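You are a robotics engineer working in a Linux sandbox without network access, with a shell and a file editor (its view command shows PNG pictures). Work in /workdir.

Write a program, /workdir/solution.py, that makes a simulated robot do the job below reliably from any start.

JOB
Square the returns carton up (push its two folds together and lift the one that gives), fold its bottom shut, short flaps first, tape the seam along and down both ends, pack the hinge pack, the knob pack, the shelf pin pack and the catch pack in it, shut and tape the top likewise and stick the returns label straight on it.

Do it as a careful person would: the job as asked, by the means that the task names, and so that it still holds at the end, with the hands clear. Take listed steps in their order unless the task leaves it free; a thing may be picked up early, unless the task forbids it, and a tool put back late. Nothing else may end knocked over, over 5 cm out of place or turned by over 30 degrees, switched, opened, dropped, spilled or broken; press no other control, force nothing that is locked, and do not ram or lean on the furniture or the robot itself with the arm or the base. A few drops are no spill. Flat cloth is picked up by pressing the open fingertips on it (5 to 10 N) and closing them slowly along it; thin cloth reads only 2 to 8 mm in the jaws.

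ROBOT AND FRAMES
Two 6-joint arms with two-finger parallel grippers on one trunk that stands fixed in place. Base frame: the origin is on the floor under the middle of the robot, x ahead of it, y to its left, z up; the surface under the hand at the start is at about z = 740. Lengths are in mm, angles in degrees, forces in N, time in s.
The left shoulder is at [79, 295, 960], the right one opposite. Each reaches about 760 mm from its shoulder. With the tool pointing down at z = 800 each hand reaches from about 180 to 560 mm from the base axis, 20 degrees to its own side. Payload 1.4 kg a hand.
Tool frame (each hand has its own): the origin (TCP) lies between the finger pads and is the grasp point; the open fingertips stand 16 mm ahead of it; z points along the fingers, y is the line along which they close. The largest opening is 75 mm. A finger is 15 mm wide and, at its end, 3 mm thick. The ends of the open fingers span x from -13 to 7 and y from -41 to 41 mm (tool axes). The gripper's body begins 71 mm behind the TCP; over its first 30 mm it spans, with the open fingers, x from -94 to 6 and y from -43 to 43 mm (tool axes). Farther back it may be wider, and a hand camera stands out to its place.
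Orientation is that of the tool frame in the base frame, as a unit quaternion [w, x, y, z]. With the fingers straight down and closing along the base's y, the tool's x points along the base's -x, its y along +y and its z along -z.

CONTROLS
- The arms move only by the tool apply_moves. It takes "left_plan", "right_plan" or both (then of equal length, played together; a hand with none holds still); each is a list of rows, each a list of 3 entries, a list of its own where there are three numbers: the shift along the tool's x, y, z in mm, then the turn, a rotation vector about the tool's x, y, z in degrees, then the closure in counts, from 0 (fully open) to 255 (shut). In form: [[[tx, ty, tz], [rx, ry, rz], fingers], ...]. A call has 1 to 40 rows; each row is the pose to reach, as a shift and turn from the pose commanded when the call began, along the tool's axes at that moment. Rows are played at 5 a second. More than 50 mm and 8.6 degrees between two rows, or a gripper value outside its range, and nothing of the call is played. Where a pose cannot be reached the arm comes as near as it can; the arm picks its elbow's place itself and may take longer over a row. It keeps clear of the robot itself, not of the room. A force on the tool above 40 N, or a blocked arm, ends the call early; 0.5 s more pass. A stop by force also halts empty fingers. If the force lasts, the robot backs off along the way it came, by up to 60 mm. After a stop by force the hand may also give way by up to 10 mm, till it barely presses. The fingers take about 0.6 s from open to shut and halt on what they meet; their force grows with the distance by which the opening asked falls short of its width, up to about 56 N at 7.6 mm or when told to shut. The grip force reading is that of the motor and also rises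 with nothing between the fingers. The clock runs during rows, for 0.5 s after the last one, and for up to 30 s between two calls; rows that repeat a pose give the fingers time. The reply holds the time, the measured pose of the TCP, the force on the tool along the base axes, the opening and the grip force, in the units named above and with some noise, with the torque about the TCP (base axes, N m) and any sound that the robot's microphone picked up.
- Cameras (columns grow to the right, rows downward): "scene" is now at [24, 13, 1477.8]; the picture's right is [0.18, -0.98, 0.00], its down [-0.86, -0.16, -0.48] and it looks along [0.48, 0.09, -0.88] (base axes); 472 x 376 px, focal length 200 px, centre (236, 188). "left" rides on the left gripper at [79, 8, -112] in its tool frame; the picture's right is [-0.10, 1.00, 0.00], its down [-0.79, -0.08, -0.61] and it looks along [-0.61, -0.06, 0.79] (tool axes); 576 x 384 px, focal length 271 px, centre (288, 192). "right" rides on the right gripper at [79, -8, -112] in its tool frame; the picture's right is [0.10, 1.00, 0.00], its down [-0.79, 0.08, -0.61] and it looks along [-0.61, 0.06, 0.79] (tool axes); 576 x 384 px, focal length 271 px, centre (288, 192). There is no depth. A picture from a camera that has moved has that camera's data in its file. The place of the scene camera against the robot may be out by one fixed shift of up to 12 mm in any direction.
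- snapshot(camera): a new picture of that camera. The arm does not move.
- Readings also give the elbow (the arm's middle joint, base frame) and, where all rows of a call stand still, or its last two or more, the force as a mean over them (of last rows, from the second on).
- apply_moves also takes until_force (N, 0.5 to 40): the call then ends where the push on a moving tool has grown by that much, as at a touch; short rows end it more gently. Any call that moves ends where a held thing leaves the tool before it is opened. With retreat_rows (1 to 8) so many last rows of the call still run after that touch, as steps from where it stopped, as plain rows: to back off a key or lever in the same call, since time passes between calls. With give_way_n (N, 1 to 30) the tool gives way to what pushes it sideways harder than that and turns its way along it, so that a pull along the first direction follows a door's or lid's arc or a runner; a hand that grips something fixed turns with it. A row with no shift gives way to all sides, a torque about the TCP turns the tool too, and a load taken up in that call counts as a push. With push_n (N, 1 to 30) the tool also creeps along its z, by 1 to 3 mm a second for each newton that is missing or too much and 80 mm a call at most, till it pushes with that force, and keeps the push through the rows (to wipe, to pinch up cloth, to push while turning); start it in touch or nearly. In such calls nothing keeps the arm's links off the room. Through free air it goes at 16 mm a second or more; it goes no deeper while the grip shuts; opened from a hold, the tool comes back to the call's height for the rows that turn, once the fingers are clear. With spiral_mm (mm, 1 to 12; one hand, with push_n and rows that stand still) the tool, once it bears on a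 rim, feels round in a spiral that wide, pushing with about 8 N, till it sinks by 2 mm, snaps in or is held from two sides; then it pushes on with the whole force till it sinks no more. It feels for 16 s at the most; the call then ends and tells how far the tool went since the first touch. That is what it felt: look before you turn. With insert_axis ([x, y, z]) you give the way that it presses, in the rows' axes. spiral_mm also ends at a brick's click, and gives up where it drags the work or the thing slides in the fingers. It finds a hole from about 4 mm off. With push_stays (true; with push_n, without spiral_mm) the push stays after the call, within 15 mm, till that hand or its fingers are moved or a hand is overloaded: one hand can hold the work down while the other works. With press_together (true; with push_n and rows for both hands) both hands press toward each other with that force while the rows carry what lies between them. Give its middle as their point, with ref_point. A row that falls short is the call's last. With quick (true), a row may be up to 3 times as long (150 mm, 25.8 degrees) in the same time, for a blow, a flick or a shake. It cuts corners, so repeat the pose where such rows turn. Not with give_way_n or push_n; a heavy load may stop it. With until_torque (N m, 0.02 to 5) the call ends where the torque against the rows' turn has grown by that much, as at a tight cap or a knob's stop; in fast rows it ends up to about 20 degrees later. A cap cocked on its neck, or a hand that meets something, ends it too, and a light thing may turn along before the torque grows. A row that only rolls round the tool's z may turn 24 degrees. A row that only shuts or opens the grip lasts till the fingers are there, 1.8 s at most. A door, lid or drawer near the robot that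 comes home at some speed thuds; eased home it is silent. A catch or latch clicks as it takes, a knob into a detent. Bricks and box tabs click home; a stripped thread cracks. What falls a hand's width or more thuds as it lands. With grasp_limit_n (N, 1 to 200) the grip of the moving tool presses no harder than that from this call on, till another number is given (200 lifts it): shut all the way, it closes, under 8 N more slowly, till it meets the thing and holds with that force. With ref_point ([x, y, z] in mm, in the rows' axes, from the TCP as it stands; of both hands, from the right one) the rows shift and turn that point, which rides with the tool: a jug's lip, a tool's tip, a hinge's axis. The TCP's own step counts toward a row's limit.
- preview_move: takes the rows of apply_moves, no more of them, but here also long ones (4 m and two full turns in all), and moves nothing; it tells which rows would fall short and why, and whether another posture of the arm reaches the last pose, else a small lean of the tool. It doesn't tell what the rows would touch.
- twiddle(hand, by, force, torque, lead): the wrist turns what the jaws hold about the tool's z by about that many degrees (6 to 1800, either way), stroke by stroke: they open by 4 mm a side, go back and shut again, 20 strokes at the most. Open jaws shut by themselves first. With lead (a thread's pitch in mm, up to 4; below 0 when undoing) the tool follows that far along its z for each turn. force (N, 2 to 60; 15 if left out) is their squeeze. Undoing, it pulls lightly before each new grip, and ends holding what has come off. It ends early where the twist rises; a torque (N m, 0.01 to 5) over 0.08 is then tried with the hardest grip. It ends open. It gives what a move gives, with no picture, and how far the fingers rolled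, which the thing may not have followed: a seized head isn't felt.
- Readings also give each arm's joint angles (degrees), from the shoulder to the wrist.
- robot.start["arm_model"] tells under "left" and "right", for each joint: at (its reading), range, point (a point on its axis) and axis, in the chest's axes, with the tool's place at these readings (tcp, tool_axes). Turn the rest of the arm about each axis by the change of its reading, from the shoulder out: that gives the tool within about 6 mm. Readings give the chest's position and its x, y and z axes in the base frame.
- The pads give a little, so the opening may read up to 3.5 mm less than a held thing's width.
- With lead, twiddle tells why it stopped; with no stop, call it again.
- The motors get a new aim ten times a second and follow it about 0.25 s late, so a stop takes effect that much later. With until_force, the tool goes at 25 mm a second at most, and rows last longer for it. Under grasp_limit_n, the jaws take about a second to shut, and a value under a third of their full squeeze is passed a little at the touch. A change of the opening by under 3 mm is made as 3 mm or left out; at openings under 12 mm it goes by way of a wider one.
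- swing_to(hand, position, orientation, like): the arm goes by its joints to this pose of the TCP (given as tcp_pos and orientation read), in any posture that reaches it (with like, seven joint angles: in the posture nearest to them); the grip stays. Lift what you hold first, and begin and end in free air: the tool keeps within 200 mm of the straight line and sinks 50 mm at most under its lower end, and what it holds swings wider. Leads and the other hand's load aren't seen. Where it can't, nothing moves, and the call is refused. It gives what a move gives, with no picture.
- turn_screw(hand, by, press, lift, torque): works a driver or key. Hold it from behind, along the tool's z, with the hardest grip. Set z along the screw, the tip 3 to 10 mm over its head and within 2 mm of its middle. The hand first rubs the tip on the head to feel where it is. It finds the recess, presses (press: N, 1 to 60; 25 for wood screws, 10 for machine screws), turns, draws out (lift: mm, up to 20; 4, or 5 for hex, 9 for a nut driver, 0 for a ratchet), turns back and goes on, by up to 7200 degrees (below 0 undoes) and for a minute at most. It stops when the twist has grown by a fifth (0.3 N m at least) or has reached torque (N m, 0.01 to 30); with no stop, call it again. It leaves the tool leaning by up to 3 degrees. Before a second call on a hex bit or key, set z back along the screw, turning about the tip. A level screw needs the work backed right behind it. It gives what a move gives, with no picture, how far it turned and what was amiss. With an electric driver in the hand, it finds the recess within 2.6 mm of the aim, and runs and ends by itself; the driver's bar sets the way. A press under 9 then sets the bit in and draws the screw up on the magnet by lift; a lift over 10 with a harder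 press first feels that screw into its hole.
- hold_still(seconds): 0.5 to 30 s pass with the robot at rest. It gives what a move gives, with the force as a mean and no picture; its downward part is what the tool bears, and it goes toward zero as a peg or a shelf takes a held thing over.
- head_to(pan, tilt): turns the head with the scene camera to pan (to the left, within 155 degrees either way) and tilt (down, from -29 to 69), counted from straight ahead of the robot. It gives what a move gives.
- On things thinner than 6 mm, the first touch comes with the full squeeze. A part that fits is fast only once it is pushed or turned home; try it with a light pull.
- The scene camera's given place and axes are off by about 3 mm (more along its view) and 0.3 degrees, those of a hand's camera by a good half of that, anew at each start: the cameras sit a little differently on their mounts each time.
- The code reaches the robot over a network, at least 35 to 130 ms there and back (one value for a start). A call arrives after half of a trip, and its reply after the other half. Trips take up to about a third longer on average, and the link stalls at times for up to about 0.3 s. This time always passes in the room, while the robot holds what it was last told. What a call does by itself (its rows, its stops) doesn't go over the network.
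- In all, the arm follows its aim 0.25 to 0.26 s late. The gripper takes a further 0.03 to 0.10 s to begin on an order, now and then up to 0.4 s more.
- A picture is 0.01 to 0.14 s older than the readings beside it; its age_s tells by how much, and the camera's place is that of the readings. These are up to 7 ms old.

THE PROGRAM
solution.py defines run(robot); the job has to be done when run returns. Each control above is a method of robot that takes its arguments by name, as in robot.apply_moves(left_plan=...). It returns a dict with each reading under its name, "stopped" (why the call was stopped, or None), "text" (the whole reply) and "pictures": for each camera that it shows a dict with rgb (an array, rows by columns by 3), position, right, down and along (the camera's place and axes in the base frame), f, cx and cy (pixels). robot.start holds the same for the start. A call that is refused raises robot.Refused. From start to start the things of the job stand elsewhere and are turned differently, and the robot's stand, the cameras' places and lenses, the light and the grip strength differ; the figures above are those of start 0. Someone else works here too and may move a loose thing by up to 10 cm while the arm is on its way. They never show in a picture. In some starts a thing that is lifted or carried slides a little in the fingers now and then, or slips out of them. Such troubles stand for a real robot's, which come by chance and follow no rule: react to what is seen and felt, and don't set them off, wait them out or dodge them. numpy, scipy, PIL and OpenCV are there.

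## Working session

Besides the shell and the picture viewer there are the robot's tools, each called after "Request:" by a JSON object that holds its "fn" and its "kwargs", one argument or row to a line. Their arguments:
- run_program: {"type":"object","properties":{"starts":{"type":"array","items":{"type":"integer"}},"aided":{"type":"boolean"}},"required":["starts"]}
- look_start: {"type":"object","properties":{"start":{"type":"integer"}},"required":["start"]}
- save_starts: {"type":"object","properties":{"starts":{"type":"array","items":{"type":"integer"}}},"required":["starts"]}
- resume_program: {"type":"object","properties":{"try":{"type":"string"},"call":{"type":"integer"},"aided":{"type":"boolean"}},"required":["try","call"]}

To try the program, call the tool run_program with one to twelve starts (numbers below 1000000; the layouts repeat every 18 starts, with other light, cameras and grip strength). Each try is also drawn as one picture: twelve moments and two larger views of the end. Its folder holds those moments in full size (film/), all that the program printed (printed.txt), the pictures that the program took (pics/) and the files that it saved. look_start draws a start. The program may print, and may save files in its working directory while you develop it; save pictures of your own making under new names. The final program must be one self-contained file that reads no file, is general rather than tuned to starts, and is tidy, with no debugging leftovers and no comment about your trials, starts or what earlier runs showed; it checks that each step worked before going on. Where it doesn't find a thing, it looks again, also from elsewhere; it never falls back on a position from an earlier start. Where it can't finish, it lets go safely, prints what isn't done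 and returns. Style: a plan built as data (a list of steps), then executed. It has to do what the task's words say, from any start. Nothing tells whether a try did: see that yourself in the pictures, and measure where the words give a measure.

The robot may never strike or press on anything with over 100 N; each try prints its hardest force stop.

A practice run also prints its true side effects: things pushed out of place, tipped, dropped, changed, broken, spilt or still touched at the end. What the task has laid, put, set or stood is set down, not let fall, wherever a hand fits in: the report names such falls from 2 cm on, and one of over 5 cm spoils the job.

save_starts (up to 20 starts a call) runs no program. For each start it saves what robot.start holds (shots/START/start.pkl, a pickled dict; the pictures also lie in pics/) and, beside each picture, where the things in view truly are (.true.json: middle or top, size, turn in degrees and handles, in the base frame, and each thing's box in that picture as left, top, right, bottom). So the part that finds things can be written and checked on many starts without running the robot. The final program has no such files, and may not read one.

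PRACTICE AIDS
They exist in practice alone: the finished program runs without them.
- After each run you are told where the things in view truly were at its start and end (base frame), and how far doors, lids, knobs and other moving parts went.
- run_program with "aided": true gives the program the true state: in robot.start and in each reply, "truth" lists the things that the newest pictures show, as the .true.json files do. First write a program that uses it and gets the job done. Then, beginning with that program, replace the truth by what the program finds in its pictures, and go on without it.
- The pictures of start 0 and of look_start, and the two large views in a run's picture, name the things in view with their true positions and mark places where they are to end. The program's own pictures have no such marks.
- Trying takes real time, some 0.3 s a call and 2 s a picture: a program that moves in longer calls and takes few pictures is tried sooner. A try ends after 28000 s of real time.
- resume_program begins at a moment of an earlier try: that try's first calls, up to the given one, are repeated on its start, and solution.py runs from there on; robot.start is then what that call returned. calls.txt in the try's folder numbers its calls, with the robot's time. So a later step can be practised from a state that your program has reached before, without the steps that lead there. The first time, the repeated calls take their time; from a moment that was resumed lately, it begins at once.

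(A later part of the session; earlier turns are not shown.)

```bash
cd /workdir; cat src/f_see.py src/g_fit.py
```

```text
from e_plan import *


# ---------------------------------------------------------------- pictures

DIRECTIONS = 12
OPPONENTS = np.float32([[0.33, 1.2, 0], [0.33, -1.2, 1], [0.33, 0, -1]])


def shades(rgb):
    return np.log(np.float32(rgb) + 12) @ OPPONENTS


def nudged(pose, change):
    """The pose after a shift and a turn along its own axes."""
    return pose @ Pose(change[:3], from_rotvec(change[3:]))


class Picture:
    """A picture, where its camera truly was, and in which of its pixels the robot may hide the subject."""

    def __init__(self, shot, camera, rig, subject):
        self.rgb, self.camera, self.f = shot["rgb"], camera, shot["f"]
        self.centre = vec(shot["cx"], shot["cy"]) - 0.5
        told = np.column_stack([shot["right"], shot["down"], shot["along"]])
        self.told = Pose(shot["position"], Rotation.from_matrix(told).as_matrix())
        self.hand = dict(zip(HANDS, rig.hands)).get(camera)
        if self.hand:
            self.q = self.hand.posture() - self.hand.offset
            self.mount = self.hand.nominal.forward(self.hand.q).inv() @ self.told
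        self.pose = nudged(self.hand.pose() @ self.mount if self.hand else self.told, rig.lenses[camera])
        self.tint = rig.tints[camera]
        self.clear = np.ones(self.rgb.shape[:2], np.uint8)
        self.hide(TRUNK[0].balls(60), 5)
        for hand in rig.hands:
            between_pads = hand is self.hand and subject is not None and subject is hand.thing
            for balls in hand.arm.parts(hand.posture(), hand.gap)[2 * between_pads:]:
                self.hide(balls, 3 if hand is self.hand else 10)

    def project(self, points):
        seen = (points - self.pose.p) @ self.pose.R
        return self.centre + self.f * seen[..., :2] / np.maximum(seen[..., 2:], 1e-3)

    def hide(self, balls, margin):
        ring = self.pose.R @ rot(Z, np.arange(0, 360, 45)) @ X
        points = (balls[:, None, :3] + ring * (1.1 * balls[:, None, 3:] + margin)).reshape(-1, 3)
        points = points[(points - self.pose.p) @ self.pose.R[:, 2] > 12]
        if len(points):
            cv2.fillConvexPoly(self.clear, cv2.convexHull(self.project(points).astype(np.int32)), 0)

    def read(self, image, pixels, smooth=cv2.INTER_LINEAR):
        """The image's values at the pixels, and zero beyond its edges."""
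        flat = np.clip(pixels, -9, 9999).astype(np.float32).reshape(-1, 2)
        rows = np.resize(flat, (len(flat) // 1000 + 1, 1000, 2))
        values = cv2.remap(image, rows, None, smooth).reshape(rows.size // 2, -1)[:len(flat)]
        return values.reshape(pixels.shape[:-1] + image.shape[2:])

    def shows(self, pixels):
        return self.read(self.clear, pixels, cv2.INTER_NEAREST) > 0

    def colours(self, points):
        """Brightness, redness and yellowness at the points, counted from the table's, and which points are shown."""
        pixels = self.project(points)
        return shades(self.read(self.rgb, pixels)) - self.tint, self.shows(pixels)

    def halved(self):
        small = copy.copy(self)
        vars(small).pop("edges", None), vars(small).pop("wide_edges", None)
        small.rgb, small.clear = cv2.pyrDown(self.rgb), self.clear[::2, ::2].copy()
        small.f, small.centre = self.f / 2, self.centre / 2
        return small

    def coarse(self, point, size):
        """The picture shrunk till a pixel covers about that size at the point."""
        return self.halved.coarse(point, size) if 1.5 * norm(point - self.pose.p) < size * self.f else self

    def edges(self):
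        """Thin lines along the picture's edges: one image for each direction, one below the other."""
        colours = np.sqrt(np.float32(self.rgb) + 20) @ OPPONENTS
        across, along = np.mgrid[-5:6, -5:6][::-1]
        lines = []
        for angle in np.arange(DIRECTIONS) * 180 / DIRECTIONS:
            u, v = across * cosd(angle) + along * sind(angle), along * cosd(angle) - across * sind(angle)
            bell = np.exp(-u * u / 1.3 - v * v / 8)
            step = cv2.transform(cv2.filter2D(colours, -1, u * bell / (u * u * bell).sum()) ** 2, np.ones((1, 3)))
            step = np.log1p(step / (3 * np.median(step[::5, ::5]) + 1e-3))
            ridge = np.exp(-u * u / 8 - v * v / 1.3)
            lines.append(np.clip((step - cv2.filter2D(step, -1, ridge / ridge.sum())) * 250, 0, 255).astype(np.uint8))
        return np.vstack(lines)

    def wide_edges(self):
        """The same lines widened, counted from their mean, and zero where the robot is."""
        wide = cv2.GaussianBlur(cv2.dilate(self.edges, np.ones((2, 2))), (0, 0), 0.8).reshape(DIRECTIONS, *self.clear.shape)
        return ((wide - np.float32(wide.mean())) * self.clear / 2).astype(np.int16)


# ---------------------------------------------------------------- finding the arms' and cameras' errors

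CELL, PATCH = 1.5, 44
MAP = np.stack(np.meshgrid(np.arange(130, 790, CELL), np.arange(-800, 560, CELL), TABLE, indexing="ij"), -1)[:, :, 0]


def blurred(image, sigma, mask):
    return cv2.GaussianBlur(image * mask, (0, 0), sigma) / (cv2.GaussianBlur(mask, (0, 0), sigma) + 1e-4)


def grain(picture):
    """A map of the table's faint grain as the picture shows it; zero where it shows something else."""
    pixels = picture.project(MAP)
    shade = picture.read(np.log(picture.rgb.mean(axis=2, dtype=np.float32) + 10), pixels, cv2.INTER_CUBIC)
    steep = norm(MAP - picture.pose.p) < 2.6 * (picture.pose.p[2] - TABLE)
    mask = cv2.erode(np.float32(picture.shows(pixels) & steep), np.ones((5, 5)))
    for _ in range(2):
        detail = (blurred(shade, 0.8, mask) - blurred(shade, 4, mask)) * mask
        mask = mask * cv2.erode(np.float32(np.abs(detail) < 0.07), np.ones((7, 7)))
    return detail * mask / np.sqrt(blurred(detail ** 2, 8, mask) + 2e-5)


def matches(first, second, reach):
    """Patches of one map that are found in the other: both places, and how sharply each direction is fixed."""
    both = cv2.blur(np.float32(first != 0), (PATCH, PATCH)) * cv2.blur(np.float32(second != 0), (PATCH, PATCH))
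    edge = PATCH // 2 + reach
    for row, column in np.argwhere(both[edge:-edge:24, edge:-edge:24] > 0.4) * 24 + edge:
        patch = first[row - PATCH // 2:row + PATCH // 2, column - PATCH // 2:column + PATCH // 2]
        fit = cv2.matchTemplate(second[row - edge:row + edge, column - edge:column + edge], patch, cv2.TM_CCORR)
        fit /= PATCH ** 2
        a, b = np.unravel_index(fit.argmax(), fit.shape)
        if fit[a, b] < 0.25 or not (0 < a < 2 * reach and 0 < b < 2 * reach):
            continue
        top = fit[a - 1:a + 2, b - 1:b + 2]
        skew = (top[0, 2] + top[2, 0] - top[0, 0] - top[2, 2]) / 4
        bend = np.array([[top[:, 1] @ (-1, 2, -1), skew], [skew, top[1] @ (-1, 2, -1)]])
        if np.linalg.eigvalsh(bend)[0] > 1e-3:
            shift = np.linalg.solve(bend, vec(top[2, 1] - top[0, 1], top[1, 2] - top[1, 0]) / 2) + (a, b) - reach
            yield MAP[row, column], MAP[row, column] + CELL * vec(*shift, 0), np.linalg.cholesky(bend)


def calibrate(rig, pictures, covers):
    """Finds the errors of the trunk, arms and cameras with which the pictures agree on the table's bare grain."""
    bare = clearance(dots(MAP)[..., None, :], covers) > 32
    bases = [hand.arm.base for hand in rig.hands]
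    lens, base, joints = [1.5] * 3 + [0.17] * 3, [4, 2, 1] + [0.2] * 3, [1, 1, 1, 1.5, 1.5, 2]
    spread = np.array([[0, 0, 1, 0.1, 0.2, 0.8], [7] * 3 + [0.35] * 3] + [lens, base, joints] * 2
                      + [[0.05, 0.08, 0.06, 0.12, 0.12, 0.15]] * len(pictures))

    def poses(x):
        """Sets the errors in the rig, and returns where the cameras were by them."""
        trunk, rig.lenses["scene"], *errors = x.reshape(-1, 6) * spread
        for k, hand in enumerate(rig.hands):
            rig.lenses[hand.name], shift, hand.offset = errors[3 * k:3 * k + 3]
            hand.arm.base = nudged(Pose(960 * Z), trunk) @ nudged(bases[k] - 960 * Z, shift)
        return [nudged(p.hand.arm.forward(p.q + p.hand.offset + play) @ p.mount if p.hand else p.told,
                       rig.lenses[p.camera]) for p, play in zip(pictures, errors[6:])]

    def misfit(x):
        found = poses(x)
        seen = Pose([pose.p for pose in found], [pose.R for pose in found])[pairs]
        ways = spin(seen.R, rays)
        spots = seen.p[..., :2] + ways[..., :2] / ways[..., 2:] * (TABLE - seen.p[..., 2:])
        return ((spots[:, :1] - spots[:, 1:]) @ sharpness).ravel() * 5

    x = np.zeros(spread.size)
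    for reach, scales in ((28, (30, 15, 8, 4, 3)), (12, (6, 3, 2)), (5, (2, 1.5, 1))):
        maps = [grain(picture) * bare for picture in pictures]
        pairs, rays, sharpness = map(np.array, zip(*[
            ((i, j), (pictures[i].pose.inv() @ a, pictures[j].pose.inv() @ b), sharp)
            for i, j in itertools.combinations(range(len(maps)), 2) for a, b, sharp in matches(maps[i], maps[j], reach)]))
        start, before = x, misfit(x)
        slope = np.column_stack([misfit(x + 0.01 * step) - before for step in np.eye(len(x))]) / 0.01
        for scale in np.repeat(scales, 4):
            off = norm((before + slope @ (x - start)).reshape(-1, 2))
            weighted = slope.T * np.repeat(0.3 / (1 + (off / scale) ** 2) ** 2, 2)
            x = np.linalg.solve(weighted @ slope + np.eye(len(x)), weighted @ (slope @ start - before))
        for picture, pose in zip(pictures, poses(x)):
            picture.pose = pose
    for hand in rig.hands:
        hand.aim.pose = hand.pose()
from f_see import *


# ---------------------------------------------------------------- fitting shapes to pictures

@functools.cache
def prism(half, sides):
    """A block's faces (normals, distances), and points on its edges with the edges' directions and faces."""
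    turns = np.arange(sides) * 360 / sides
    normals = np.vstack([rot(Z, turns) @ X, Z, -Z])
    corners = rot(Z, turns + 180 / sides) @ X / cosd(180 / sides) * half
    up = Z * half[2]
    edges = [(corners[k] - up, corners[k] + up, k, (k + 1) % sides) for k in range(sides)]
    edges += [(corners[k - 1] + end * up, corners[k] + end * up, k, face)
              for k in range(sides) for end, face in ((1, sides), (-1, sides + 1))]
    marks = [(a + (b - a) * (k + 0.5) / count, unit(b - a), faces) for a, b, *faces in edges
             for count in [round(norm(b - a) / 9)] for k in range(count)]
    reach = (np.vstack([corners + up, corners - up]) @ normals.T).max(axis=0)
    return normals, reach, *map(np.array, zip(*marks))


def hidden(points, eye, block):
    """Whether the block lies between the eye and each point."""
    normals, reach = prism(tuple(block.half), block.sides)[:2]
    back = block.pose.inv()
    start, end = normals @ (back @ eye) - reach + 0.4, (back @ points) @ normals.T - reach + 0.4
    cut = start / (start - end + 1e-9)
    return np.where(start > end, cut, 0).max(axis=1) < np.where(start > end, 1, np.minimum(cut, 1)).min(axis=1)


def outline(blocks, picture, screens=()):
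    """Points on the blocks' edges that the picture can show, the edges' directions, and each point's block."""
    found = []
    for k, block in enumerate(blocks):
        normals, reach, points, ways, faces = prism(tuple(block.half), block.sides)
        facing = (normals @ (block.pose.inv() @ picture.pose.p) > reach)[faces]
        sharp = (normals[faces[:, 0]] * normals[faces[:, 1]]).sum(axis=1) < 0.5
        keep = (facing.sum(axis=1) == 1) | facing.all(axis=1) & sharp
        found.append((block.pose @ points[keep], ways[keep] @ block.pose.R.T, np.full(keep.sum(), k)))
    points, ways, owners = map(np.concatenate, zip(*found))
    keep = (points - picture.pose.p) @ picture.pose.R[:, 2] > 30
    for block in [*blocks, *screens]:
        keep[keep] = ~hidden(points[keep], picture.pose.p, block)
    points, ways = points[keep], ways[keep]
    along = picture.project(points + ways) - picture.project(points)
    return points, unit(along[:, ::-1] * (1, -1) + 1e-9), owners[keep]


def layers(across):
    """Which of a picture's edge images holds the edges that are square to each direction."""
    return np.round(heading(across) * DIRECTIONS / 180).astype(int) % DIRECTIONS


def search(blocks, picture, shifts, screens):
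    """How much better than chance the picture shows the blocks' edges after each of the shifts along y and x."""
    points, across, _ = outline(blocks, picture, screens)
    every = slice(None, None, 1 + len(points) // 150)
    lens = np.array([picture.f * X, picture.f * Y, Z]) + np.outer((*picture.centre, 0), Z)
    step, total = shifts[1] - shifts[0], np.zeros((len(shifts),) * 2, np.float32)
    for point, layer in zip(points[every], layers(across[every])):
        mapping = lens @ picture.pose.R.T @ np.column_stack([X * step, Y * step, point + shifts[0] * (X + Y) - picture.pose.p])
        total += cv2.warpPerspective(picture.wide_edges[layer], mapping, total.shape, flags=cv2.WARP_INVERSE_MAP)
    return total / (127 * (len(points[every]) + 10))


def refine(shape, spread, pictures, screens=(), widths=(5, 3, 1.5)):
    """Finds the numbers x, which are zero to within spread, with which the blocks shape(x) lie on the pictures' edges.

    Returns them, the share of the edges that is seen where it should be, and how well each number is fixed."""
    spread = np.array(spread, float)
    x, offsets = 0 * spread, np.linspace(-3, 3, 37)
    for width in widths:
        blocks = shape(x)
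        moves = [[b.pose @ a.pose.inv() for a, b in zip(blocks, shape(x + 0.1 * step))] for step in np.eye(len(x))]
        moves = Pose([[move.p for move in row] for row in moves], [[move.R for move in row] for row in moves])
        slopes, strengths = [], []
        for picture in pictures:
            picture = picture.coarse(blocks[0].pose.p, width / 2)
            points, across, owners = outline(blocks, picture, screens)
            pixels = picture.project(points)
            size = np.hypot(0.6, width * picture.f / norm(points - picture.pose.p))[:, None]
            probes = pixels[:, None] + across[:, None] * (size * offsets)[..., None]
            shown = picture.shows(probes)
            strength = picture.read(picture.edges, probes + np.outer(layers(across), (0, len(picture.rgb)))[:, None])
            slope = ((picture.project(moves[:, owners] @ points) - pixels) * across).sum(axis=-1).T / 0.1
            slopes.append((slope / size)[shown[:, 12:25].all(axis=1)])
            strengths.append(((strength / 255) ** 2 * shown * size)[shown[:, 12:25].all(axis=1)])
        slopes, strengths = np.vstack(slopes), np.vstack(strengths)
        change = 0 * x
        for _ in range(12):
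            votes = strengths * np.exp(-0.5 * (offsets - (slopes @ change)[:, None]) ** 2)
            votes /= votes.sum(axis=1, keepdims=True) + 1
            firmness = 0.3 * slopes.T * votes.sum(axis=1) @ slopes + np.diag(spread ** -2.0)
            change = np.linalg.solve(firmness, 0.3 * slopes.T @ votes @ offsets - x / spread ** 2)
        x = x + change
    return x, votes.sum() / (len(votes) + 5), np.sqrt(np.diag(np.linalg.inv(firmness)))


def support(block, pictures, screens):
    """How much better than chance the pictures show the block's edges."""
    total, count = 0.0, 30
    for picture in pictures:
        picture = picture.coarse(block.pose.p, 3)
        points, across, _ = outline([block], picture, screens)
        pixels = picture.project(points)
        columns, rows = np.round(pixels[picture.shows(pixels)]).astype(int).T
        total += picture.wide_edges[layers(across[picture.shows(pixels)]), rows, columns].sum()
        count += len(rows)
    return total / (127 * count)


def likeness(picture, points, colour):
    """How nearly the picture shows the colour at each point, and which points it shows."""
    found, shown = picture.colours(points)
    return np.exp(-(((found - colour) / (0.7, 0.16, 0.16)) ** 2).sum(axis=-1)) * shown, shown


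def peaks(score, count):
    """The rows and columns of the highest summits."""
    summits = np.where(score == ndimage.maximum_filter(score, 11), score, -np.inf)
    return np.unravel_index(np.argsort(-summits, axis=None)[:count], score.shape)


def spots_of(thing, pictures, table, others, count):
    """The places on the table, clear of the other blocks, that show most of the thing's colour."""
    places = MAP[::4, ::4] + Z * ((thing.pose @ thing.mark)[2] - TABLE)
    found, shown = np.sum([likeness(picture, places, thing.colour) for picture in pictures], axis=0)
    free = (clearance(dots(places)[..., None, :], others) > 10) & (table.gaps(dots(MAP[::4, ::4])) < 1)
    score = cv2.GaussianBlur(found / (shown + 0.5) * free, (0, 0), min(12, norm(thing.parts[0].half) / 16)) * free
    return places[peaks(score, count)]


def best_views(thing, pictures, count):
    points = np.vstack([block.balls(50)[:, :3] for block in thing.looks()])
    return sorted(pictures, key=lambda p: -p.shows(p.project(points)).mean() ** 2 * np.sqrt(
        p.f / max(300, norm(p.pose.p - thing.pose.p))))[:count]


def fit(thing, pictures, screens):
    """The thing moved onto the edges near it, and how surely the pictures show it there."""
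    x, share, _ = refine(lambda x: thing.changed(x).looks(), thing.spread, pictures, screens)
    thing = thing.changed(x)
    if thing.colour:
        points = thing.balls(12)[:, :3]
        found, shown = np.sum([likeness(picture, points, thing.colour) for picture in pictures], axis=(0, 2))
        share *= min(1, 0.3 + found / (shown + 1) / 0.04)
    return thing, share


def likeliest(options):
    """Of fits (thing, share), the first one unless another is clearly better."""
    best = max(options, key=lambda option: option[1])
    return best if best[1] > options[0][1] + 0.04 else options[0]


def hunt(thing, pictures, screens, spot, reach, views=3):
    """Looks for the thing with its mark within reach of the spot."""
    size = max(norm(block.pose.p - thing.pose @ thing.mark) + norm(block.half) for block in thing.looks())
    step, turn = 3.0 if size < 150 else 5.0, thing.turn
    shifts, mark, options = np.arange(-reach, reach + 1, step), vec(*spot[:2], (thing.pose @ thing.mark)[2]), []
    chosen = [picture.coarse(mark, step) for picture in
              best_views(thing.at(placed(thing.mark, mark, thing.pose.R)), pictures, views)]
    for angle in np.linspace(-turn, turn, 1 + 2 * math.ceil(math.radians(turn) * size / (2.5 * step))):
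        twin = thing.at(placed(thing.mark, mark, rot(Z, angle) @ thing.pose.R))
        score = sum(search(twin.looks(), picture, shifts, screens) for picture in chosen)
        options += [(score[row, column], twin.at(twin.pose + (shifts[column], shifts[row], 0)))
                    for row, column in zip(*peaks(score, 3))]
    tried = []
    for _, twin in sorted(options, key=lambda option: -option[0]):
        if len(tried) < 4 and all(max(twin.pose.distance(other.pose)) > 15 for other in tried):
            tried.append(twin)
    return max((fit(twin, best_views(twin, pictures, 2 * views), screens) for twin in tried), key=lambda option: option[1])
```

```bash
cd /workdir; cat src/h_look.py src/j_run.py
```

```text
from g_fit import *


# ---------------------------------------------------------------- looking

# Postures from which the hands' cameras see the table in overlapping views, with all joints well apart.
VIEWS = {"left": [(57, 29, 93, 76, 126, 49), (-7, -35, 135, 50, 63, 75), (-7, -32, 146, 46, 55, 90),
                  (38, 39, 102, -21, 42, 96), (40, 49, 55, 70, 40, -2), (50, 46, 63, 70, 110, -85),
                  (52, 7, 135, -21, 99, -103)],
         "right": [(38, 35, 75, 48, 44, 33), (-50, 6, 148, 22, 20, 102), (-84, -2, 137, 21, 45, 107),
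                   (15, 27, 97, 77, 137, 39), (78, -35, 145, 74, 150, -40), (42, 15, 116, 23, 75, -105),
                   (-8, 4, 111, 63, 80, -23)]}
CLEARLY = 0.68
CAMERA, SIGHT = vec(79, 0, -113), unit((-0.3, 0, 0.95))

PACKS = {"hinge pack": ((85, 52, 40), (-0.6, -0.41, -0.52)), "knob pack": ((70, 50, 38), (-0.6, -0.55, 0)),
         "shelf pin pack": ((80, 45, 30), (-0.6, 0.6, -0.16)), "catch pack": ((65, 50, 35), (-0.5, 0.39, 0.27))}


class Unseen(Thing):
    """The space that the hands keep out of while the things on the table are not known."""
    parts = [box((450, 0, 780), (600, 1800, 76)), box((630, -150, 873), (200, 700, 280)),
             box((400, 450, 1100), (1200, 100, 900))]


class Eyes(Bench):
    """Finds the things and keeps track of them."""

    def __init__(self, robot):
        super().__init__(robot)
        self.table, self.leaflet = Table("table", Pose(Z * TABLE)), Leaflet("leaflet", level(0, 0, TABLE + 133, -90))
        self.carton, self.feeder = Carton("carton"), Feeder("label feeder", Pose(Z * (TABLE + 37)))
        self.gun = Gun("tape gun", Pose(Z * (TABLE + 29)))
        self.packs = {name: Pack(name, *looks) for name, looks in PACKS.items()}

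    def picture(self, camera, subject=None):
        return Picture(self.robot.snapshot(camera=camera)["pictures"][camera], camera, self, subject)

    def pictures_of(self, thing):
        """New pictures from the scene camera and from each hand's camera that has the thing in view."""
        rays = [hand.pose().inv() @ thing.balls(60)[:, :3] - CAMERA for hand in self.hands]
        return [self.picture("scene")] + [self.picture(hand.name, thing) for hand, ray in zip(self.hands, rays)
                                          if np.mean((unit(ray) @ SIGHT > 0.8) & (norm(ray) < 520)) > 0.15]

    def screens(self, thing):
        return [block for other in self.things if other not in (thing, self.table) for block in other.looks()]

    def aside(self, *hands):
        """Takes the hands high up, out of the scene camera's view."""
        for hand in hands or self.hands:
            pose = hand.arm.forward(vec(0, -30, 75, 60, 90, 0))
            if max(hand.aim.pose.distance(pose)) > 5:
                self.travel(hand, pose, rest=0)

    def tour(self):
        """Pictures of the whole table from the hands' cameras, and last from the scene camera."""
        pictures, unseen = [], Unseen("unseen", Pose())
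        self.things.append(unseen)
        self.aside(self.right)
        for hand in self.hands:
            for view in VIEWS[hand.name]:
                pose = hand.arm.forward(vec(*view))
                if clearance(hand.outline(pose, 75), self.blocks()) > 4:
                    self.travel(hand, pose, None if hand.thing else 75)
                    pictures.append(self.picture(hand.name))
            self.aside(hand)
        self.things.remove(unseen)
        return pictures + [self.picture("scene")]

    def find(self, thing, pictures, variants):
        """Searches the whole table for the thing. True if the pictures surely show it."""
        others, options = self.screens(thing), []
        for twin in variants:
            if thing.colour:
                spots = spots_of(twin, pictures, self.table.looks()[0], others, 3)
                options.append(hunt(twin, pictures, others, spots, 20 + 0.6 * norm(twin.parts[0].half)))
            else:
                found, _ = hunt(twin, pictures[-1:], others, [(500, -180)], 300)
                options.append(fit(found, best_views(found, pictures, 6), others))
        return self.accept(thing, *likeliest(options), pictures)

    def accept(self, thing, found, share, pictures):
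        if share > thing.sure:
            vars(thing).update(vars(found))
        return share > thing.sure

    def survey(self):
        self.robot.head_to(pan=-10, tilt=62)
        self.things = []
        pictures = self.tour()
        for camera, tint in self.tints.items():
            seen = [picture.colours(MAP[40:300:6, 120:780:6]) for picture in pictures if picture.camera == camera]
            tint += np.median(np.vstack([colours[shown] for colours, shown in seen]), axis=0)
        self.find(self.carton, pictures[-1:], [self.carton])
        calibrate(self, pictures, self.carton.blocks())
        for thing in (self.table, self.carton, self.leaflet, self.feeder, self.gun, *self.packs.values()):
            if not self.find(thing, pictures, [thing]):
                raise Failure(f"the {thing.name} is not to be seen")
            self.things.append(thing)
        self.carton.turn = 60

    def glance(self, thing):
        """Corrects the thing's pose from new pictures, with the hands where they are. True if it is seen."""
        pictures = self.pictures_of(thing)
        return self.accept(thing, *fit(thing, pictures, self.screens(thing)), pictures)

    def look(self, thing):
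        """Finds the thing anew: at its place, near it, and at last from elsewhere. Returns how it has moved."""
        before, pictures, screens = thing.pose, self.pictures_of(thing), self.screens(thing)
        options = [fit(thing, pictures, screens)]
        if options[0][1] < CLEARLY:
            options += [hunt(twin, pictures, screens, [twin.pose @ twin.mark], 125) for twin in thing.variants()]
        if not self.accept(thing, *likeliest(options), pictures):
            self.seek(thing)
            raise Moved(f"the {thing.name} had to be looked for")
        return thing.pose @ before.inv()

    def seek(self, thing):
        self.aside()
        if not (self.find(thing, [self.picture("scene")], thing.variants())
                or self.find(thing, self.tour(), thing.variants())):
            raise Failure(f"the {thing.name} is not to be seen")

    def look_at_flaps(self):
        """Finds the carton and its upper flaps, however far these are from where they should be."""
        carton, angles = self.carton, np.arange(-24, 93, 4)
        self.look(carton)
        pictures, screens = self.pictures_of(carton), self.screens(carton)
        covered = max(carton.angles[1, Carton.LONG, side] for side in (1, -1)) > 20
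        for key in itertools.product([1], (Carton.SHORT, Carton.LONG)[int(covered):], (1, -1)):
            others = carton.blocks(key) + screens
            score = np.array([support(carton.leaf(key, angle), pictures, others) for angle in angles])
            if score.max() > max(0.33, score[np.abs(angles - carton.angles[key]) < 7].max(initial=0) + 0.15):
                carton.angles[key] = float(angles[score.argmax()])

    def confirm(self, thing, *poses):
        """The poses, which were planned for the thing, adjusted to where it is now."""
        before, parts = thing.pose, thing.parts
        change = self.look(thing)
        shift, turn = before.distance(thing.pose)
        if shift > 12 or turn > 8 or thing.parts is not parts:
            raise Moved(f"the {thing.name} has moved")
        return [change @ pose for pose in poses]

    def check_grip(self, hand):
        """Finds how the held thing sits in the jaws. Returns by how many mm and degrees it has slipped."""
        thing, tool, before = hand.thing, hand.pose(), hand.grip
        pictures, screens = self.pictures_of(thing), self.screens(thing)
        options = []
        for along, out, pitch in [(0, 0, 0), *itertools.product((-12, 0, 12), (0, 12), (-16, 0, 16))]:
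            def held(x):
                return thing.at(nudged(tool, x + (along, 0, out, 0, pitch, 0)) @ before.inv())

            x, share, _ = refine(lambda x: held(x).looks(), (8, 3, 8, 2, 8, 3), pictures, screens, (8, 5, 3, 1.5))
            options.append((share, held(x), np.hypot(*held(x).pose.distance(thing.pose))))
            if share > 0.75:
                break
        share, found, _ = max(options, key=lambda option: option[0] - option[2] / 300)
        if self.accept(thing, found, share, pictures):
            hand.hold(thing, thing.pose.inv() @ tool)
        return before.distance(hand.grip)
from i_steps import *


# ---------------------------------------------------------------- the plan and its execution

# Each step: what it does, and its actions. An action skips what is done already and checks its own result.
PLAN = [
    ("find the things", [("survey",)]),
    ("lay the tape gun ready", [("park_gun",)]),
    ("square the carton up", [("make_room",), ("slide",), ("square",)]),
    ("stand it bottom up", [("stand_up",)]),
    ("fold the bottom shut", [("shift", 134), ("tip_short",), ("fold_short", 142),
                              ("fold_long", 1), ("fold_long", -1), ("crease_long",)]),
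    ("tape the bottom", [("tape",)]),
    ("turn the carton over", [("turn_over",)]),
    *[(f"pack the {name}", [("stow", name)]) for name in SLOTS],
    ("fold the top shut", [("shift", 55), ("tip_short",), ("fold_short", 134),
                           ("fold_long", 1), ("fold_long", -1), ("crease_long",)]),
    ("tape the top", [("tape",)]),
    ("stick the label on", [("take_label",), ("stick_label",)]),
    ("put the tape gun back", [("return_gun",)]),
]
ATTEMPTS = 6


class Worker(Job):
    """Carries out steps, and starts a step afresh when something has gone wrong in it."""

    def __init__(self, robot):
        super().__init__(robot)
        self.lost = []

    def withdraw(self, hand):
        """Takes the push off, opens empty fingers a little, and backs off the way that has most room."""
        now = hand.pose()
        gap = hand.aim.gap if hand.thing else min(75, hand.gap + 16)
        self.go(hand, Way(now, gap), rest=2)
        ways = unit(np.array([Z, Z - now.R[:, 2], -now.R[:, 2]]))
        stages = [Stage(now + ways * far, 0, self.blocks(*self.lost), gap, leeway=15) for far in (20, 40, 60)]
        cost = sum(rate(hand, [stage]) for stage in stages)
        if hand.arm.inverse(now + ways[cost.argmin()] * 60)[1] > 3:
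            self.go(hand, now + ways[cost.argmin()] * 60, step=15, rest=1)

    def free_hands(self):
        """Notes what has been dropped, takes the hands off the work, and sets down what they still hold."""
        for hand in self.hands:
            if not hand.thing:
                hand.let_go()
            elif abs(hand.gap + 2 - hand.thing.width) > 8:
                self.lost.append(hand.thing)
                hand.let_go()
        for hand in self.hands:
            self.withdraw(hand)
        for hand in self.hands:
            if hand.thing in self.things:
                self.put(hand, hand.thing.rest)
        self.aside()

    def recover(self):
        self.free_hands()
        if self.carton in self.things:
            self.look(self.carton)
            if self.carton.pose.R[2, 2] > 0.9:
                self.look_at_flaps()
        while self.lost:
            self.seek(self.lost[-1])
            self.lost.pop()

    def act(self, action, *details):
        getattr(self, action)(*details)
        self.carton.guesses = []

    def carry_out(self, words, actions):
        for attempt in range(ATTEMPTS):
            try:
                if attempt:
                    self.recover()
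                for action in actions:
                    self.act(*action)
                return True
            except (Failure, self.robot.Refused) as trouble:
                print(f"{words}: {trouble}")
        return False

    def work(self, plan):
        """Returns the steps that are not done."""
        left = list(plan)
        while left and self.carry_out(*left[0]):
            left.pop(0)
        self.carry_out("take the hands away", [("free_hands" if left else "aside",)])
        return left


def run(robot):
    left = Worker(robot).work(PLAN)
    print("Not done: " + "; ".join(words for words, _ in left) if left else "The job is done.")
```

```bash
cd /workdir; sed -n 1,380p src/i_steps.py
```

```text
from h_look import *


# ---------------------------------------------------------------- the steps of the job

def leaning(toward, deg, side):
    """The tool points down, its tip leaning toward a direction; the fingers close along side."""
    return axes(-Z * cosd(deg) + unit(toward) * sind(deg), side)


RAMP, RAMP_POINT = unit((1, 0, 1)), vec(-31, 0, -6)
TIP_CORNERS = np.array([(x, y, 16.0) for x in (-8, 7) for y in (-3, 3)])


def touching(spot, normal, R):
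    """Tool poses that put the shut fingertips on a spot of a face."""
    depth = -(((TIP_CORNERS - TIP) @ np.swapaxes(R, -1, -2)) @ normal).min(axis=-1)
    return placed(TIP, spot + depth[..., None] * normal, R)


def slant(R, normal):
    """The angle between the fingers and the way into a face."""
    return np.degrees(np.arccos(np.clip(-R[..., 2] @ normal, -1, 1)))


FINGER_EDGES = np.vstack([line((a, y * 3, 16), (b, y * 14, -20), 13) for a, b in ((-8, -45), (7, 9)) for y in (1, -1)])


def press(flap, angle, reach=58.0):
    """Poses, their costs and the force with which shut fingers push on a flap's face, or hook over its edge."""
    points = (FINGER_EDGES - TIP) @ np.swapaxes(flap.R.T @ ATTITUDES, -1, -2)
    over = points[..., 0] < Carton.FLAP - reach
    depth = -np.where(over, points[..., 2], 0).min(axis=1)
    good = (depth < 28) & (slant(ATTITUDES, flap.R[:, 2]) < 115)
    R, depth = ATTITUDES[good], depth[good]
    poses = placed(TIP, flap @ (vec(reach, 0, 2) + depth[:, None] * Z), R)
    force = -flap.R[:, 2] * np.interp(angle, (0, 40), (100, 320)) / reach
    return poses, slant(R, flap.R[:, 2]) ** 2 / 400, force


def wedge(flap, angle):
    """The same for the slanted backs of the fingers bearing down on its edge, which pins the carton to the table."""
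    inward = flap.R[:, 0] * sind(angle) - flap.R[:, 2] * cosd(angle)
    ramp, best = ATTITUDES @ RAMP, min(22, 72 - angle)
    slope = atan2d(ramp[:, 2], ramp @ inward)
    good = (np.abs(slope - best) < 10) & (ramp @ inward > 0.6)
    R, ramp, slope = ATTITUDES[good], ramp[good], slope[good, None]
    normal = Z * cosd(slope) - inward * sind(slope)
    edge = flap @ (X * Carton.FLAP) + Z * Carton.FLAP * (1 - cosd(min(angle, 0)))
    lift = 9 * np.abs((R[..., 1] * normal).sum(-1, keepdims=True)) + 1
    cost = (slope[:, 0] - best) ** 2 / 20 + 20 * (ramp @ flap.R[:, 1]) ** 2 + 20 * R[:, 2, 1] ** 2
    return placed(RAMP_POINT, edge + normal * lift, R), cost, inward * 1.6 - Z * 3.5


def rest_angle(folded):
    """Where a flap springs back to."""
    return 0.65 * (folded - 15)


def hover(pose):
    """The shift to where the tool waits over a pose, clear of the trunk."""
    return Z * 60 + X * np.maximum(0, 240 - pose.p[..., :1])


def grasp(poses, cost, blocks, thing):
    """The stage of taking or leaving a thing from above."""
    return Stage(poses, cost, blocks, thing.width + 16, shifts=[Z * 28, hover(poses[:])], leeway=5)


def fold_stop(off, up=0, force=0):
    """The left fingers as a stop for the flat carton's fold that stays down, in the frame of the table under it."""
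    back = vec(5, -3, 16)
    return Way(placed(back, (-190 - off, -27, 1 + up), rot(X, 27) @ leaning(X, 35, -X)), 0, X * force, back)


def fold_lift(angle, off=0, up=0, force=0, down=0):
    """The right fingers as they push the other fold and lift it through the angle."""
    edge, spot = vec(-1, 7.5, 16), vec(30 + off + 160 * cosd(angle), -25, 3.5 + up + 160 * sind(angle))
    push = -force * vec(cosd(0.42 * angle), 0, sind(0.42 * angle)) - Z * down
    return Way(placed(edge, spot, leaning(-X, np.interp(angle, (20, 88), (35, 15)), -X)), 9, push, edge)


def gun_grip(facing, lean):
    """The tool's pose on the gun's handle, with the camera toward the roll or away from it."""
    return Pose(vec(-68, -18.5, -2) + np.multiply.outer(facing, 16 * X), rot(Y, -lean) @ rot(Z, 180 * facing) @ DOWN)


WORK_GRIP = gun_grip(1, 5)


def at_roller(s, z, tilt):
    """The gun's pose on the carton that has the roller at s along the seam and at height z, the handle tilted ahead."""
    return placed(Gun.ROLLER, (s, 0, z), rot(Y, -tilt) @ np.column_stack([-Z, X, -Y]))


# Where each pack goes (along and across the seam), the end it is held by, the tool's lean on it, and its tilt.
SLOTS = {"hinge pack": (56, 40, -1, 12, 24), "knob pack": (-34, 43, 1, -7, 24),
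         "shelf pin pack": (57, -23, -1, 13, 0), "catch pack": (-28, -23, 1, -4, -2)}


WORK_SPACE = box((420, -200, 800), (300, 500, 300))
FLAT = box((0, 0, 12), (384, 268, 0)).balls(20)


class Job(Eyes):
    def __init__(self, robot):
        super().__init__(robot)
        self.homes = {}

    def crowding(self, balls, *without):
        """The cost of each set of balls for coming close to the things on the table."""
        return strain(90, clearance(balls, self.blocks(self.table, *without)) - 4)

    def overhang(self, points):
        """The cost of each point for lying near the table's edge."""
        top = self.table.looks()[0]
        return strain(90, (top.half - np.abs(top.pose.inv() @ points))[..., :2].min(axis=-1))

    def both_to(self, poses, gap=0):
        if clearance(self.left.outline(poses[self.left], gap), [], self.right.outline()) < 30:
            self.aside(self.right)
        self.travel(self.left, poses[self.left], gap, rest=0)
        self.travel(self.right, poses[self.right], gap)

    # ------------------------------------------------------------ picking and placing

    def pick(self, hand, thing, pose):
        """Takes the thing up with the tool in the pose. Returns how far it has slipped."""
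        gap = min(75, thing.width + 28)
        if Stage(pose[None], 0, self.blocks(thing, self.table), gap).clearance(hand, hand.arm.inverse(pose[None])[0]) < 10:
            gap = thing.width + 16
        self.travel(hand, pose + hover(pose), gap)
        pose, = self.confirm(thing, pose)
        self.go(hand, pose + hover(pose), pose + Z * 28, pose, step=11, rest=2)
        self.go(hand, Way(gap=0), rest=3, grasp_limit_n=thing.squeeze)
        if abs(hand.gap + 2 - thing.width) > 6:
            raise Failure(f"the {hand.name} hand has missed the {thing.name}")
        thing.rest = thing.pose
        self.homes.setdefault(thing.name, thing.pose)
        hand.hold(thing, thing.pose.inv() @ pose)
        self.go(hand, pose + Z * 20, pose + hover(pose), step=11, rest=2)
        return self.check_grip(hand)

    def release(self, hand, path):
        """Lowers the held thing along the path of tool poses, lets go of it, and goes back."""
        thing = hand.thing
        self.go(hand, *path[:-1], path[-1] + Z * 8, step=10, rest=1)
        hand.let_go()
        thing.pose = path[-1] @ hand.grip.inv()
        self.go(hand, path[-1], step=3, rest=2)
        self.go(hand, Way(gap=thing.width + 8 + 20 * (thing is self.gun)), rest=3, grasp_limit_n=200)
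        self.go(hand, *path[-2::-1], step=14, rest=1)

    def put(self, hand, place):
        self.travel(hand, place @ hand.grip + hover(place @ hand.grip))
        self.check_grip(hand)
        pose = place @ hand.grip
        self.release(hand, [pose + hover(pose), pose + Z * 28, pose])

    # ------------------------------------------------------------ the tape gun

    def move_gun(self, places, cost):
        """Lays the gun at the best of the places."""
        gun, best = self.gun, np.argsort(cost)[:60]
        index, facing, lean = grid(best, (0, 1), (0, 10, 20))
        index, grips = index.astype(int), gun_grip(facing, np.where(facing, 5, 25) + lean)
        stages = [grasp(poses @ grips, (cost[index] + lean / 5) / 2, self.blocks(gun), gun) for poses in (gun.pose, places[index])]
        hand, (start, end) = self.plan_grip(stages, "move the tape gun", [self.right])
        place = end @ start.inv() @ gun.pose
        self.pick(hand, gun, start)
        self.put(hand, place)
        self.look(gun)
        if max(gun.pose.distance(place)) > 15:
            raise Failure("the tape gun does not lie where it should")

    def park_gun(self):
        """Lays the gun clear of the work, and turned so that it can be taken up for taping."""
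        gun = self.gun
        x, y, yaw = grid(range(280, 600, 10), range(-720, -440, 10), range(-130, 71, 10))
        places = level(x, y, gun.pose.p[2], yaw)
        cost = self.overhang(places @ gun.balance + Z) + self.overhang(places @ gun.balance - 20 * X)
        cost += ((x - 350) ** 2 + (y + 640) ** 2) / 3000
        cost += np.maximum(0, 130 - WORK_SPACE.gaps(carried(places, gun.at(Pose()).balls(60))).min(axis=1)) ** 2 / 400
        cost = rate(self.right, [Stage(places @ WORK_GRIP, cost, self.blocks(gun), 50, shifts=[Z * 60],
                                       load=gun.at(WORK_GRIP.inv() + Z * -10).balls(60))])
        self.move_gun(places, cost)

    def return_gun(self):
        """Lays the gun back where it was, or as near as the carton lets it."""
        gun, home = self.gun, self.homes[self.gun.name]
        x, y, turn = grid(range(-24, 25, 8), range(-24, 25, 8), range(-15, 16, 5))
        places = level(home.p[0] + x, home.p[1] + y, home.p[2], home.yaw + turn)
        balls = carried(places, gun.at(Pose()).balls() + (0, 0, 0, 6))
        if self.crowding(balls, gun).min() > 15:
            self.push_away()
        self.move_gun(places, self.crowding(balls, gun) + (x ** 2 + y ** 2) / 100 + turn ** 2 / 50)

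    def push_away(self):
        """Slides the finished carton to the left."""
        x, y, yaw = grid(range(360, 451, 10), range(-160, -79, 10), (-94, -90, -86))
        places = level(x, y, self.carton.pose.p[2], yaw)
        cost = self.crowding(carried(places, box((0, 0, 0), (330, 180, 100)).balls(30)), self.carton)
        self.turn(places[(cost + (x - 410) ** 2 / 300 + (y + 100) ** 2 / 100).argmin()], air=0)

    # ------------------------------------------------------------ squaring

    def flat_place(self):
        """The frame of the table under the flat carton."""
        return level(*self.carton.pose.p[:2], TABLE, self.carton.pose.yaw)

    def squaring_place(self, *without):
        """The best place to square the flat carton and to stand it up from, and its cost."""
        now, blocks = self.flat_place(), self.blocks(self.carton, *without)
        x, y, yaw = np.column_stack([(*now.p[:2], now.yaw), grid(range(370, 461, 10), range(-270, -139, 10), range(-102, -85, 4))])
        places = level(x, y, TABLE, yaw)
        cost = (x - 415) ** 2 / 200 + (y + 200) ** 2 / 600 + (yaw + 92) ** 2 / 30 + 8 * (np.arange(len(x)) > 0)
        cost += np.maximum(0, 395 - x + 2 * (yaw + 90)) ** 2 / 6
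        cost += self.crowding(carried(places, FLAT), self.carton, *without) + self.overhang(places @ (-70 * Y))
        for hand, ways in ((self.right, [fold_lift(2, 10, 10), fold_lift(2, 10, 40), fold_lift(86), fold_lift(136, 12)]),
                           (self.left, [fold_stop(14, 10), fold_stop(-12, 10), fold_stop(48, 160)])):
            cost = rate(hand, [Stage(places @ way.pose, cost / len(ways), blocks, way.gap, leeway=3) for way in ways])
        return places[cost.argmin()], cost.min()

    def make_room(self):
        """Moves packs to the left as long as they hinder the squaring."""
        packs = list(self.packs.values())
        ideal, least = self.squaring_place(*packs)
        while packs and self.squaring_place()[1] > least + 25:
            packs.sort(key=lambda pack: -norm(pack.pose.p - ideal @ (-150 * X)))
            x, y, yaw = grid(range(280, 541, 20), range(140, 381, 20), range(-90, 90, 30))
            places = level(x, y, packs[-1].pose.p[2], yaw)
            self.carry(packs.pop(), places, (x - 380) ** 2 / 2000 + (y - 220) ** 2 / 2000)

    def slide_way(self, goal):
        """The flat carton's next place on its way to the goal, clear of the other things."""
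        now = self.flat_place()
        x, y, yaw = np.column_stack([(*goal.p[:2], goal.yaw), grid(range(340, 481, 20), range(-320, -99, 20), now.yaw + np.arange(-45, 46, 15))])
        vias, cost = level(x, y, TABLE, yaw), np.zeros(len(x))
        wanted = min(12, clearance(carried(now, FLAT), self.blocks(self.table, self.carton)) - 1)
        for end in (now, goal):
            shift, turn = end.p - vias.p, wrap(end.yaw - yaw)
            cost += np.hypot(norm(shift), 2 * turn) + 10 * (norm(shift) > 1)
            for part in np.linspace(0, 1, 7)[:-1]:
                balls = carried(Pose(vias.p + part * shift, rot(Z, yaw + part * turn)), FLAT)
                cost += 30 * np.maximum(0, wanted - clearance(balls, self.blocks(self.table, self.carton)))
        cost[np.hypot(norm(vias.p - now.p), 2 * wrap(yaw - now.yaw)) < 25] += 1e4
        via = vias[cost.argmin()] if cost.min() < 1e4 else goal
        return now.toward(via, min(1, 45 / (now.distance(via)[1] + 1e-6)))

    def slide(self, press=6.0):
        """Slides the flat carton under both hands' fingertips to where there is room to square it."""
        self.look(self.carton)
        for _ in range(8):
            now, (goal, cost) = self.flat_place(), self.squaring_place()
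            if cost >= 1e3:
                raise Failure("there is no room to square the carton up")
            if max(now.distance(goal)) < 1 or self.carton.lean < 75:
                return
            end = self.slide_way(goal)
            frames = [now.toward(end, part) for part in np.linspace(0, 1, 4)]
            across = frames[1].R.T @ Y
            spot = across / np.abs(across / (150, 100, 1)).max()
            R, paths = ATTITUDES[slant(ATTITUDES, Z) < 40], {}
            for hand in self.hands:
                stages = [Stage(touching(frame @ (12 * Z - hand.arm.side * spot), Z, R), slant(R, Z) ** 2 / 300,
                                self.blocks(self.carton), shifts=[Z * 40]) for frame in frames]
                paths[hand] = self.plan(hand, stages, "slide the carton", smooth=4)
            self.both_to({hand: path[0] + Z * 40 for hand, path in paths.items()})
            self.confirm(self.carton)
            self.move({hand: [path[0] + Z * 10, Way(path[0], push=-press * Z, at=TIP)] for hand, path in paths.items()},
                      step=8, rest=2)
            self.move({hand: [Way(pose, push=3 * unit((pose @ TIP) - (path[0] @ TIP)) - press * Z, at=TIP) for pose in path[1:]]
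                       for hand, path in paths.items()}, step=8, rest=2)
            self.move({hand: [Way(path[-1]), path[-1] + Z * 50] for hand, path in paths.items()}, step=12, rest=1)
            self.carton.pose = end @ now.inv() @ self.carton.pose
            self.look(self.carton)
        raise Failure("the flat carton does not slide")

    def square(self, shift=12):
        """Pushes the two folds together, lifts the one that gives, and bends it beyond square so that it stays."""
        left, right, carton = self.left, self.right, self.carton

        def play(stops, lifts, **options):
            self.move({hand: [way.within(place) for way in ways] for hand, ways in ((left, stops), (right, lifts)) if ways},
                      **options)

        if carton.lean < 35:
            return
        place = self.flat_place()
        self.travel(left, place @ fold_stop(12, 45).pose, 0, rest=0)
        self.travel(right, place @ fold_lift(2, 10, 40).pose, 9)
        place, = self.confirm(carton, place)
        carton.guesses = [carton.sheared(lean) for lean in (88, 65, 40, 10)]
        play([fold_stop(12, 20)], [fold_lift(2, 10, 20)], rest=2)
        play([fold_stop(12), fold_stop(-4), fold_stop(0, 0, 9)],
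             [fold_lift(2, 10, -4), fold_lift(2, -4, -4), fold_lift(2, 0, -4, 9)], step=4, rest=2)
        for angle, force in ((8, 14), (8, 22), (14, 18), (25, 13), (40, 9), (55, 6), (70, 5), (86, 4)):
            play([fold_stop(0, 0, 0.9 * force)], [fold_lift(angle, 0, 0, force)], step=6, rest=1)
            self.watch(angle)
        play([fold_stop(-shift, 0, 3)] * 3,
             [fold_lift(86, shift, 0, 4), fold_lift(95, shift, -1, 3, 1), fold_lift(105, shift, -2, 2, 4)], step=10, rest=1)
        play([fold_stop(25 - shift, 5), fold_stop(60 - shift, 160), fold_stop(120 - shift, 200)], None)
        play(None, [fold_lift(angle, shift, -2, 0, 5) for angle in np.linspace(105, 136, 6)], step=8, rest=10)
        self.watch(136)
        play(None, [fold_lift(angle, shift, -1) for angle in np.linspace(136, 100, 7)]
             + [fold_lift(90, shift, 4), fold_lift(80, shift, 8), fold_lift(70, shift, 15), fold_lift(70, shift + 15, 60)],
             step=10, rest=1)
        carton.pose, carton.lean = place @ Pose((shift - 78, 0, 84), rot(X, 90)), 0
        carton.spread = (8, 8, 5, 2, 12, 5, 5, 5, 5)
        self.look(carton)
        if carton.lean > 35:
            raise Failure("the carton has not stayed square")

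    # ------------------------------------------------------------ turning and moving the carton

    def work_place(self, height):
        """Where the standing carton can be folded and taped; its own place if that is nearly as good as any."""
        now = self.carton.pose
        x, y, yaw = np.column_stack([(*now.p[:2], now.yaw), grid(range(400, 451, 10), range(-220, -99, 10), range(-94, -69, 4))])
        places = level(x, y, TABLE + height, yaw)
        cost = (x - 430) ** 2 / 100 + (y + 122) ** 2 / 300 + (yaw + 85) ** 2 / 20
        cost[0] += -15 if now.R[2, 2] > 0.9 else 1e3
        cost += self.crowding(carried(places, box((0, 15, 40 - height / 2), (260, 220, 80 + height)).balls(30)), self.carton)
        stations = (165, -14, 3), (126, 65, 3), (-10, 64, 30), (-80, 63, 84), (-126, -20, 85), (-175, 10, 40)
        stages = [Stage(places @ at_roller(*station) @ WORK_GRIP, cost / 6, self.blocks(self.carton, self.table), 20,
                        shifts=[-18 * X], load=self.gun.at(WORK_GRIP.inv()).balls(40)) for station in stations]
        return places[rate(self.right, stages).argmin()]

    def stand_up(self):
        """Takes the lying carton by the flap on top of its bottom end and stands it with that end up."""
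        carton, key, goal = self.carton, (1, Carton.LONG, 1), self.work_place(134)
        if carton.pose.R[2, 2] > 0.9:
            return
        hinge, yaw = carton.pose.inv() @ carton.flap(*key).p, carton.pose.yaw
        start, foot = carton.pose @ hinge, goal @ (0, -82, -134)
        first, along, slew, side = grid((0, 10, 20, 30), range(-60, 61, 20), range(-80, 81, 10), (1, -1))
        path = [(placed(hinge, point, rot(Z, yaw) @ rot(X, 90 - angle)), bend) for point, angle, bend in (
            (start + Z * 8, 2, -first), (start + Z * 50, 17, -0.7 * first), (vec(*start[:2], TABLE + 250), 45, -0.4 * first - 3))]
        path += [(goal.turned(goal.R[:, 0], tilt, foot) + Z * up, bend)
                 for tilt, up, bend in ((14, 24, -15), (13, 2, -15), (7, 0, -11), (0, 0, -6))]
        grips = placed(TIP, (Carton.FLAP - 24) * X + along[:, None] * Y, rot(Z, slew) @ axes(-X, side[:, None] * Z))
        stages = [Stage(twin.flap(*key, bend) @ grips, 0, self.blocks(carton) + twin.blocks(key), leeway=8)
                  for pose, bend in path for twin in [carton.at(pose)]]
        beside = stages[0].poses + Z * (start[2] - stages[0].poses.p[:, 2:])
        stages = [Stage(beside + carton.pose.R[:, 2] * 34, 0, self.blocks(), 54, leeway=3),
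                  Stage(beside, first ** 2 / 60 + along ** 2 / 300 + slew ** 2 / 600, self.blocks(), 54, leeway=8), *stages,
                  Stage(stages[-1].poses + Z * 60, 0, self.blocks(carton) + carton.at(goal).blocks(), 40)]
        self.aside()
        hand, poses = self.plan_grip(stages, "stand the carton up")
        self.travel(hand, poses[0], 54)
        poses[1:4] = self.confirm(carton, *poses[1:4])
        carton.guesses = [carton.at(carton.pose), carton.at(goal)]
        self.go(hand, poses[1], step=12, rest=2)
        self.go(hand, Way(gap=24), Way(poses[2], 0), step=6, rest=4)
        self.watch("pinched")
        hand.weight, hand.weight_at = 1.9, np.zeros(3)
        self.go(hand, *poses[3:6], step=14, turn=5, rest=3)
        self.watch("up")
        hand.let_go()
        for pose in poses[6:9]:
            self.go(hand, pose, step=6, turn=4, rest=2)
            self.watch("down")
        self.go(hand, Way(gap=40), rest=4)
        self.go(hand, poses[9], step=15, rest=1)
        carton.pose = goal
        carton.fold(Carton.SHORT, 0), carton.fold(Carton.LONG, 0)
        self.look(carton)
        if carton.pose.R[2, 2] < 0.9:
            raise Failure("the carton has not stood up")

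    def plan_turn(self, goal, air, squeeze=12.0):
        """Paths on which the fingertips take the carton by its end walls and turn it a quarter on, to the goal.

        The left hand's two spread fingertips turn it; the right hand's shut ones are the pivot."""
        left, right, carton = self.left, self.right, self.carton
        start, axis, gap = carton.pose, vec(0, 0, -8), 50
        corners = start.inv() @ carton.balls(1000)[:, :3]
        frames = []
        for part, lifted in ((0, 0), (0, 1), (0.25, 1), (0.5, 1), (0.75, 1), (1, 1), (1, 0)):
            frame = start.toward(goal, part, axis)
```

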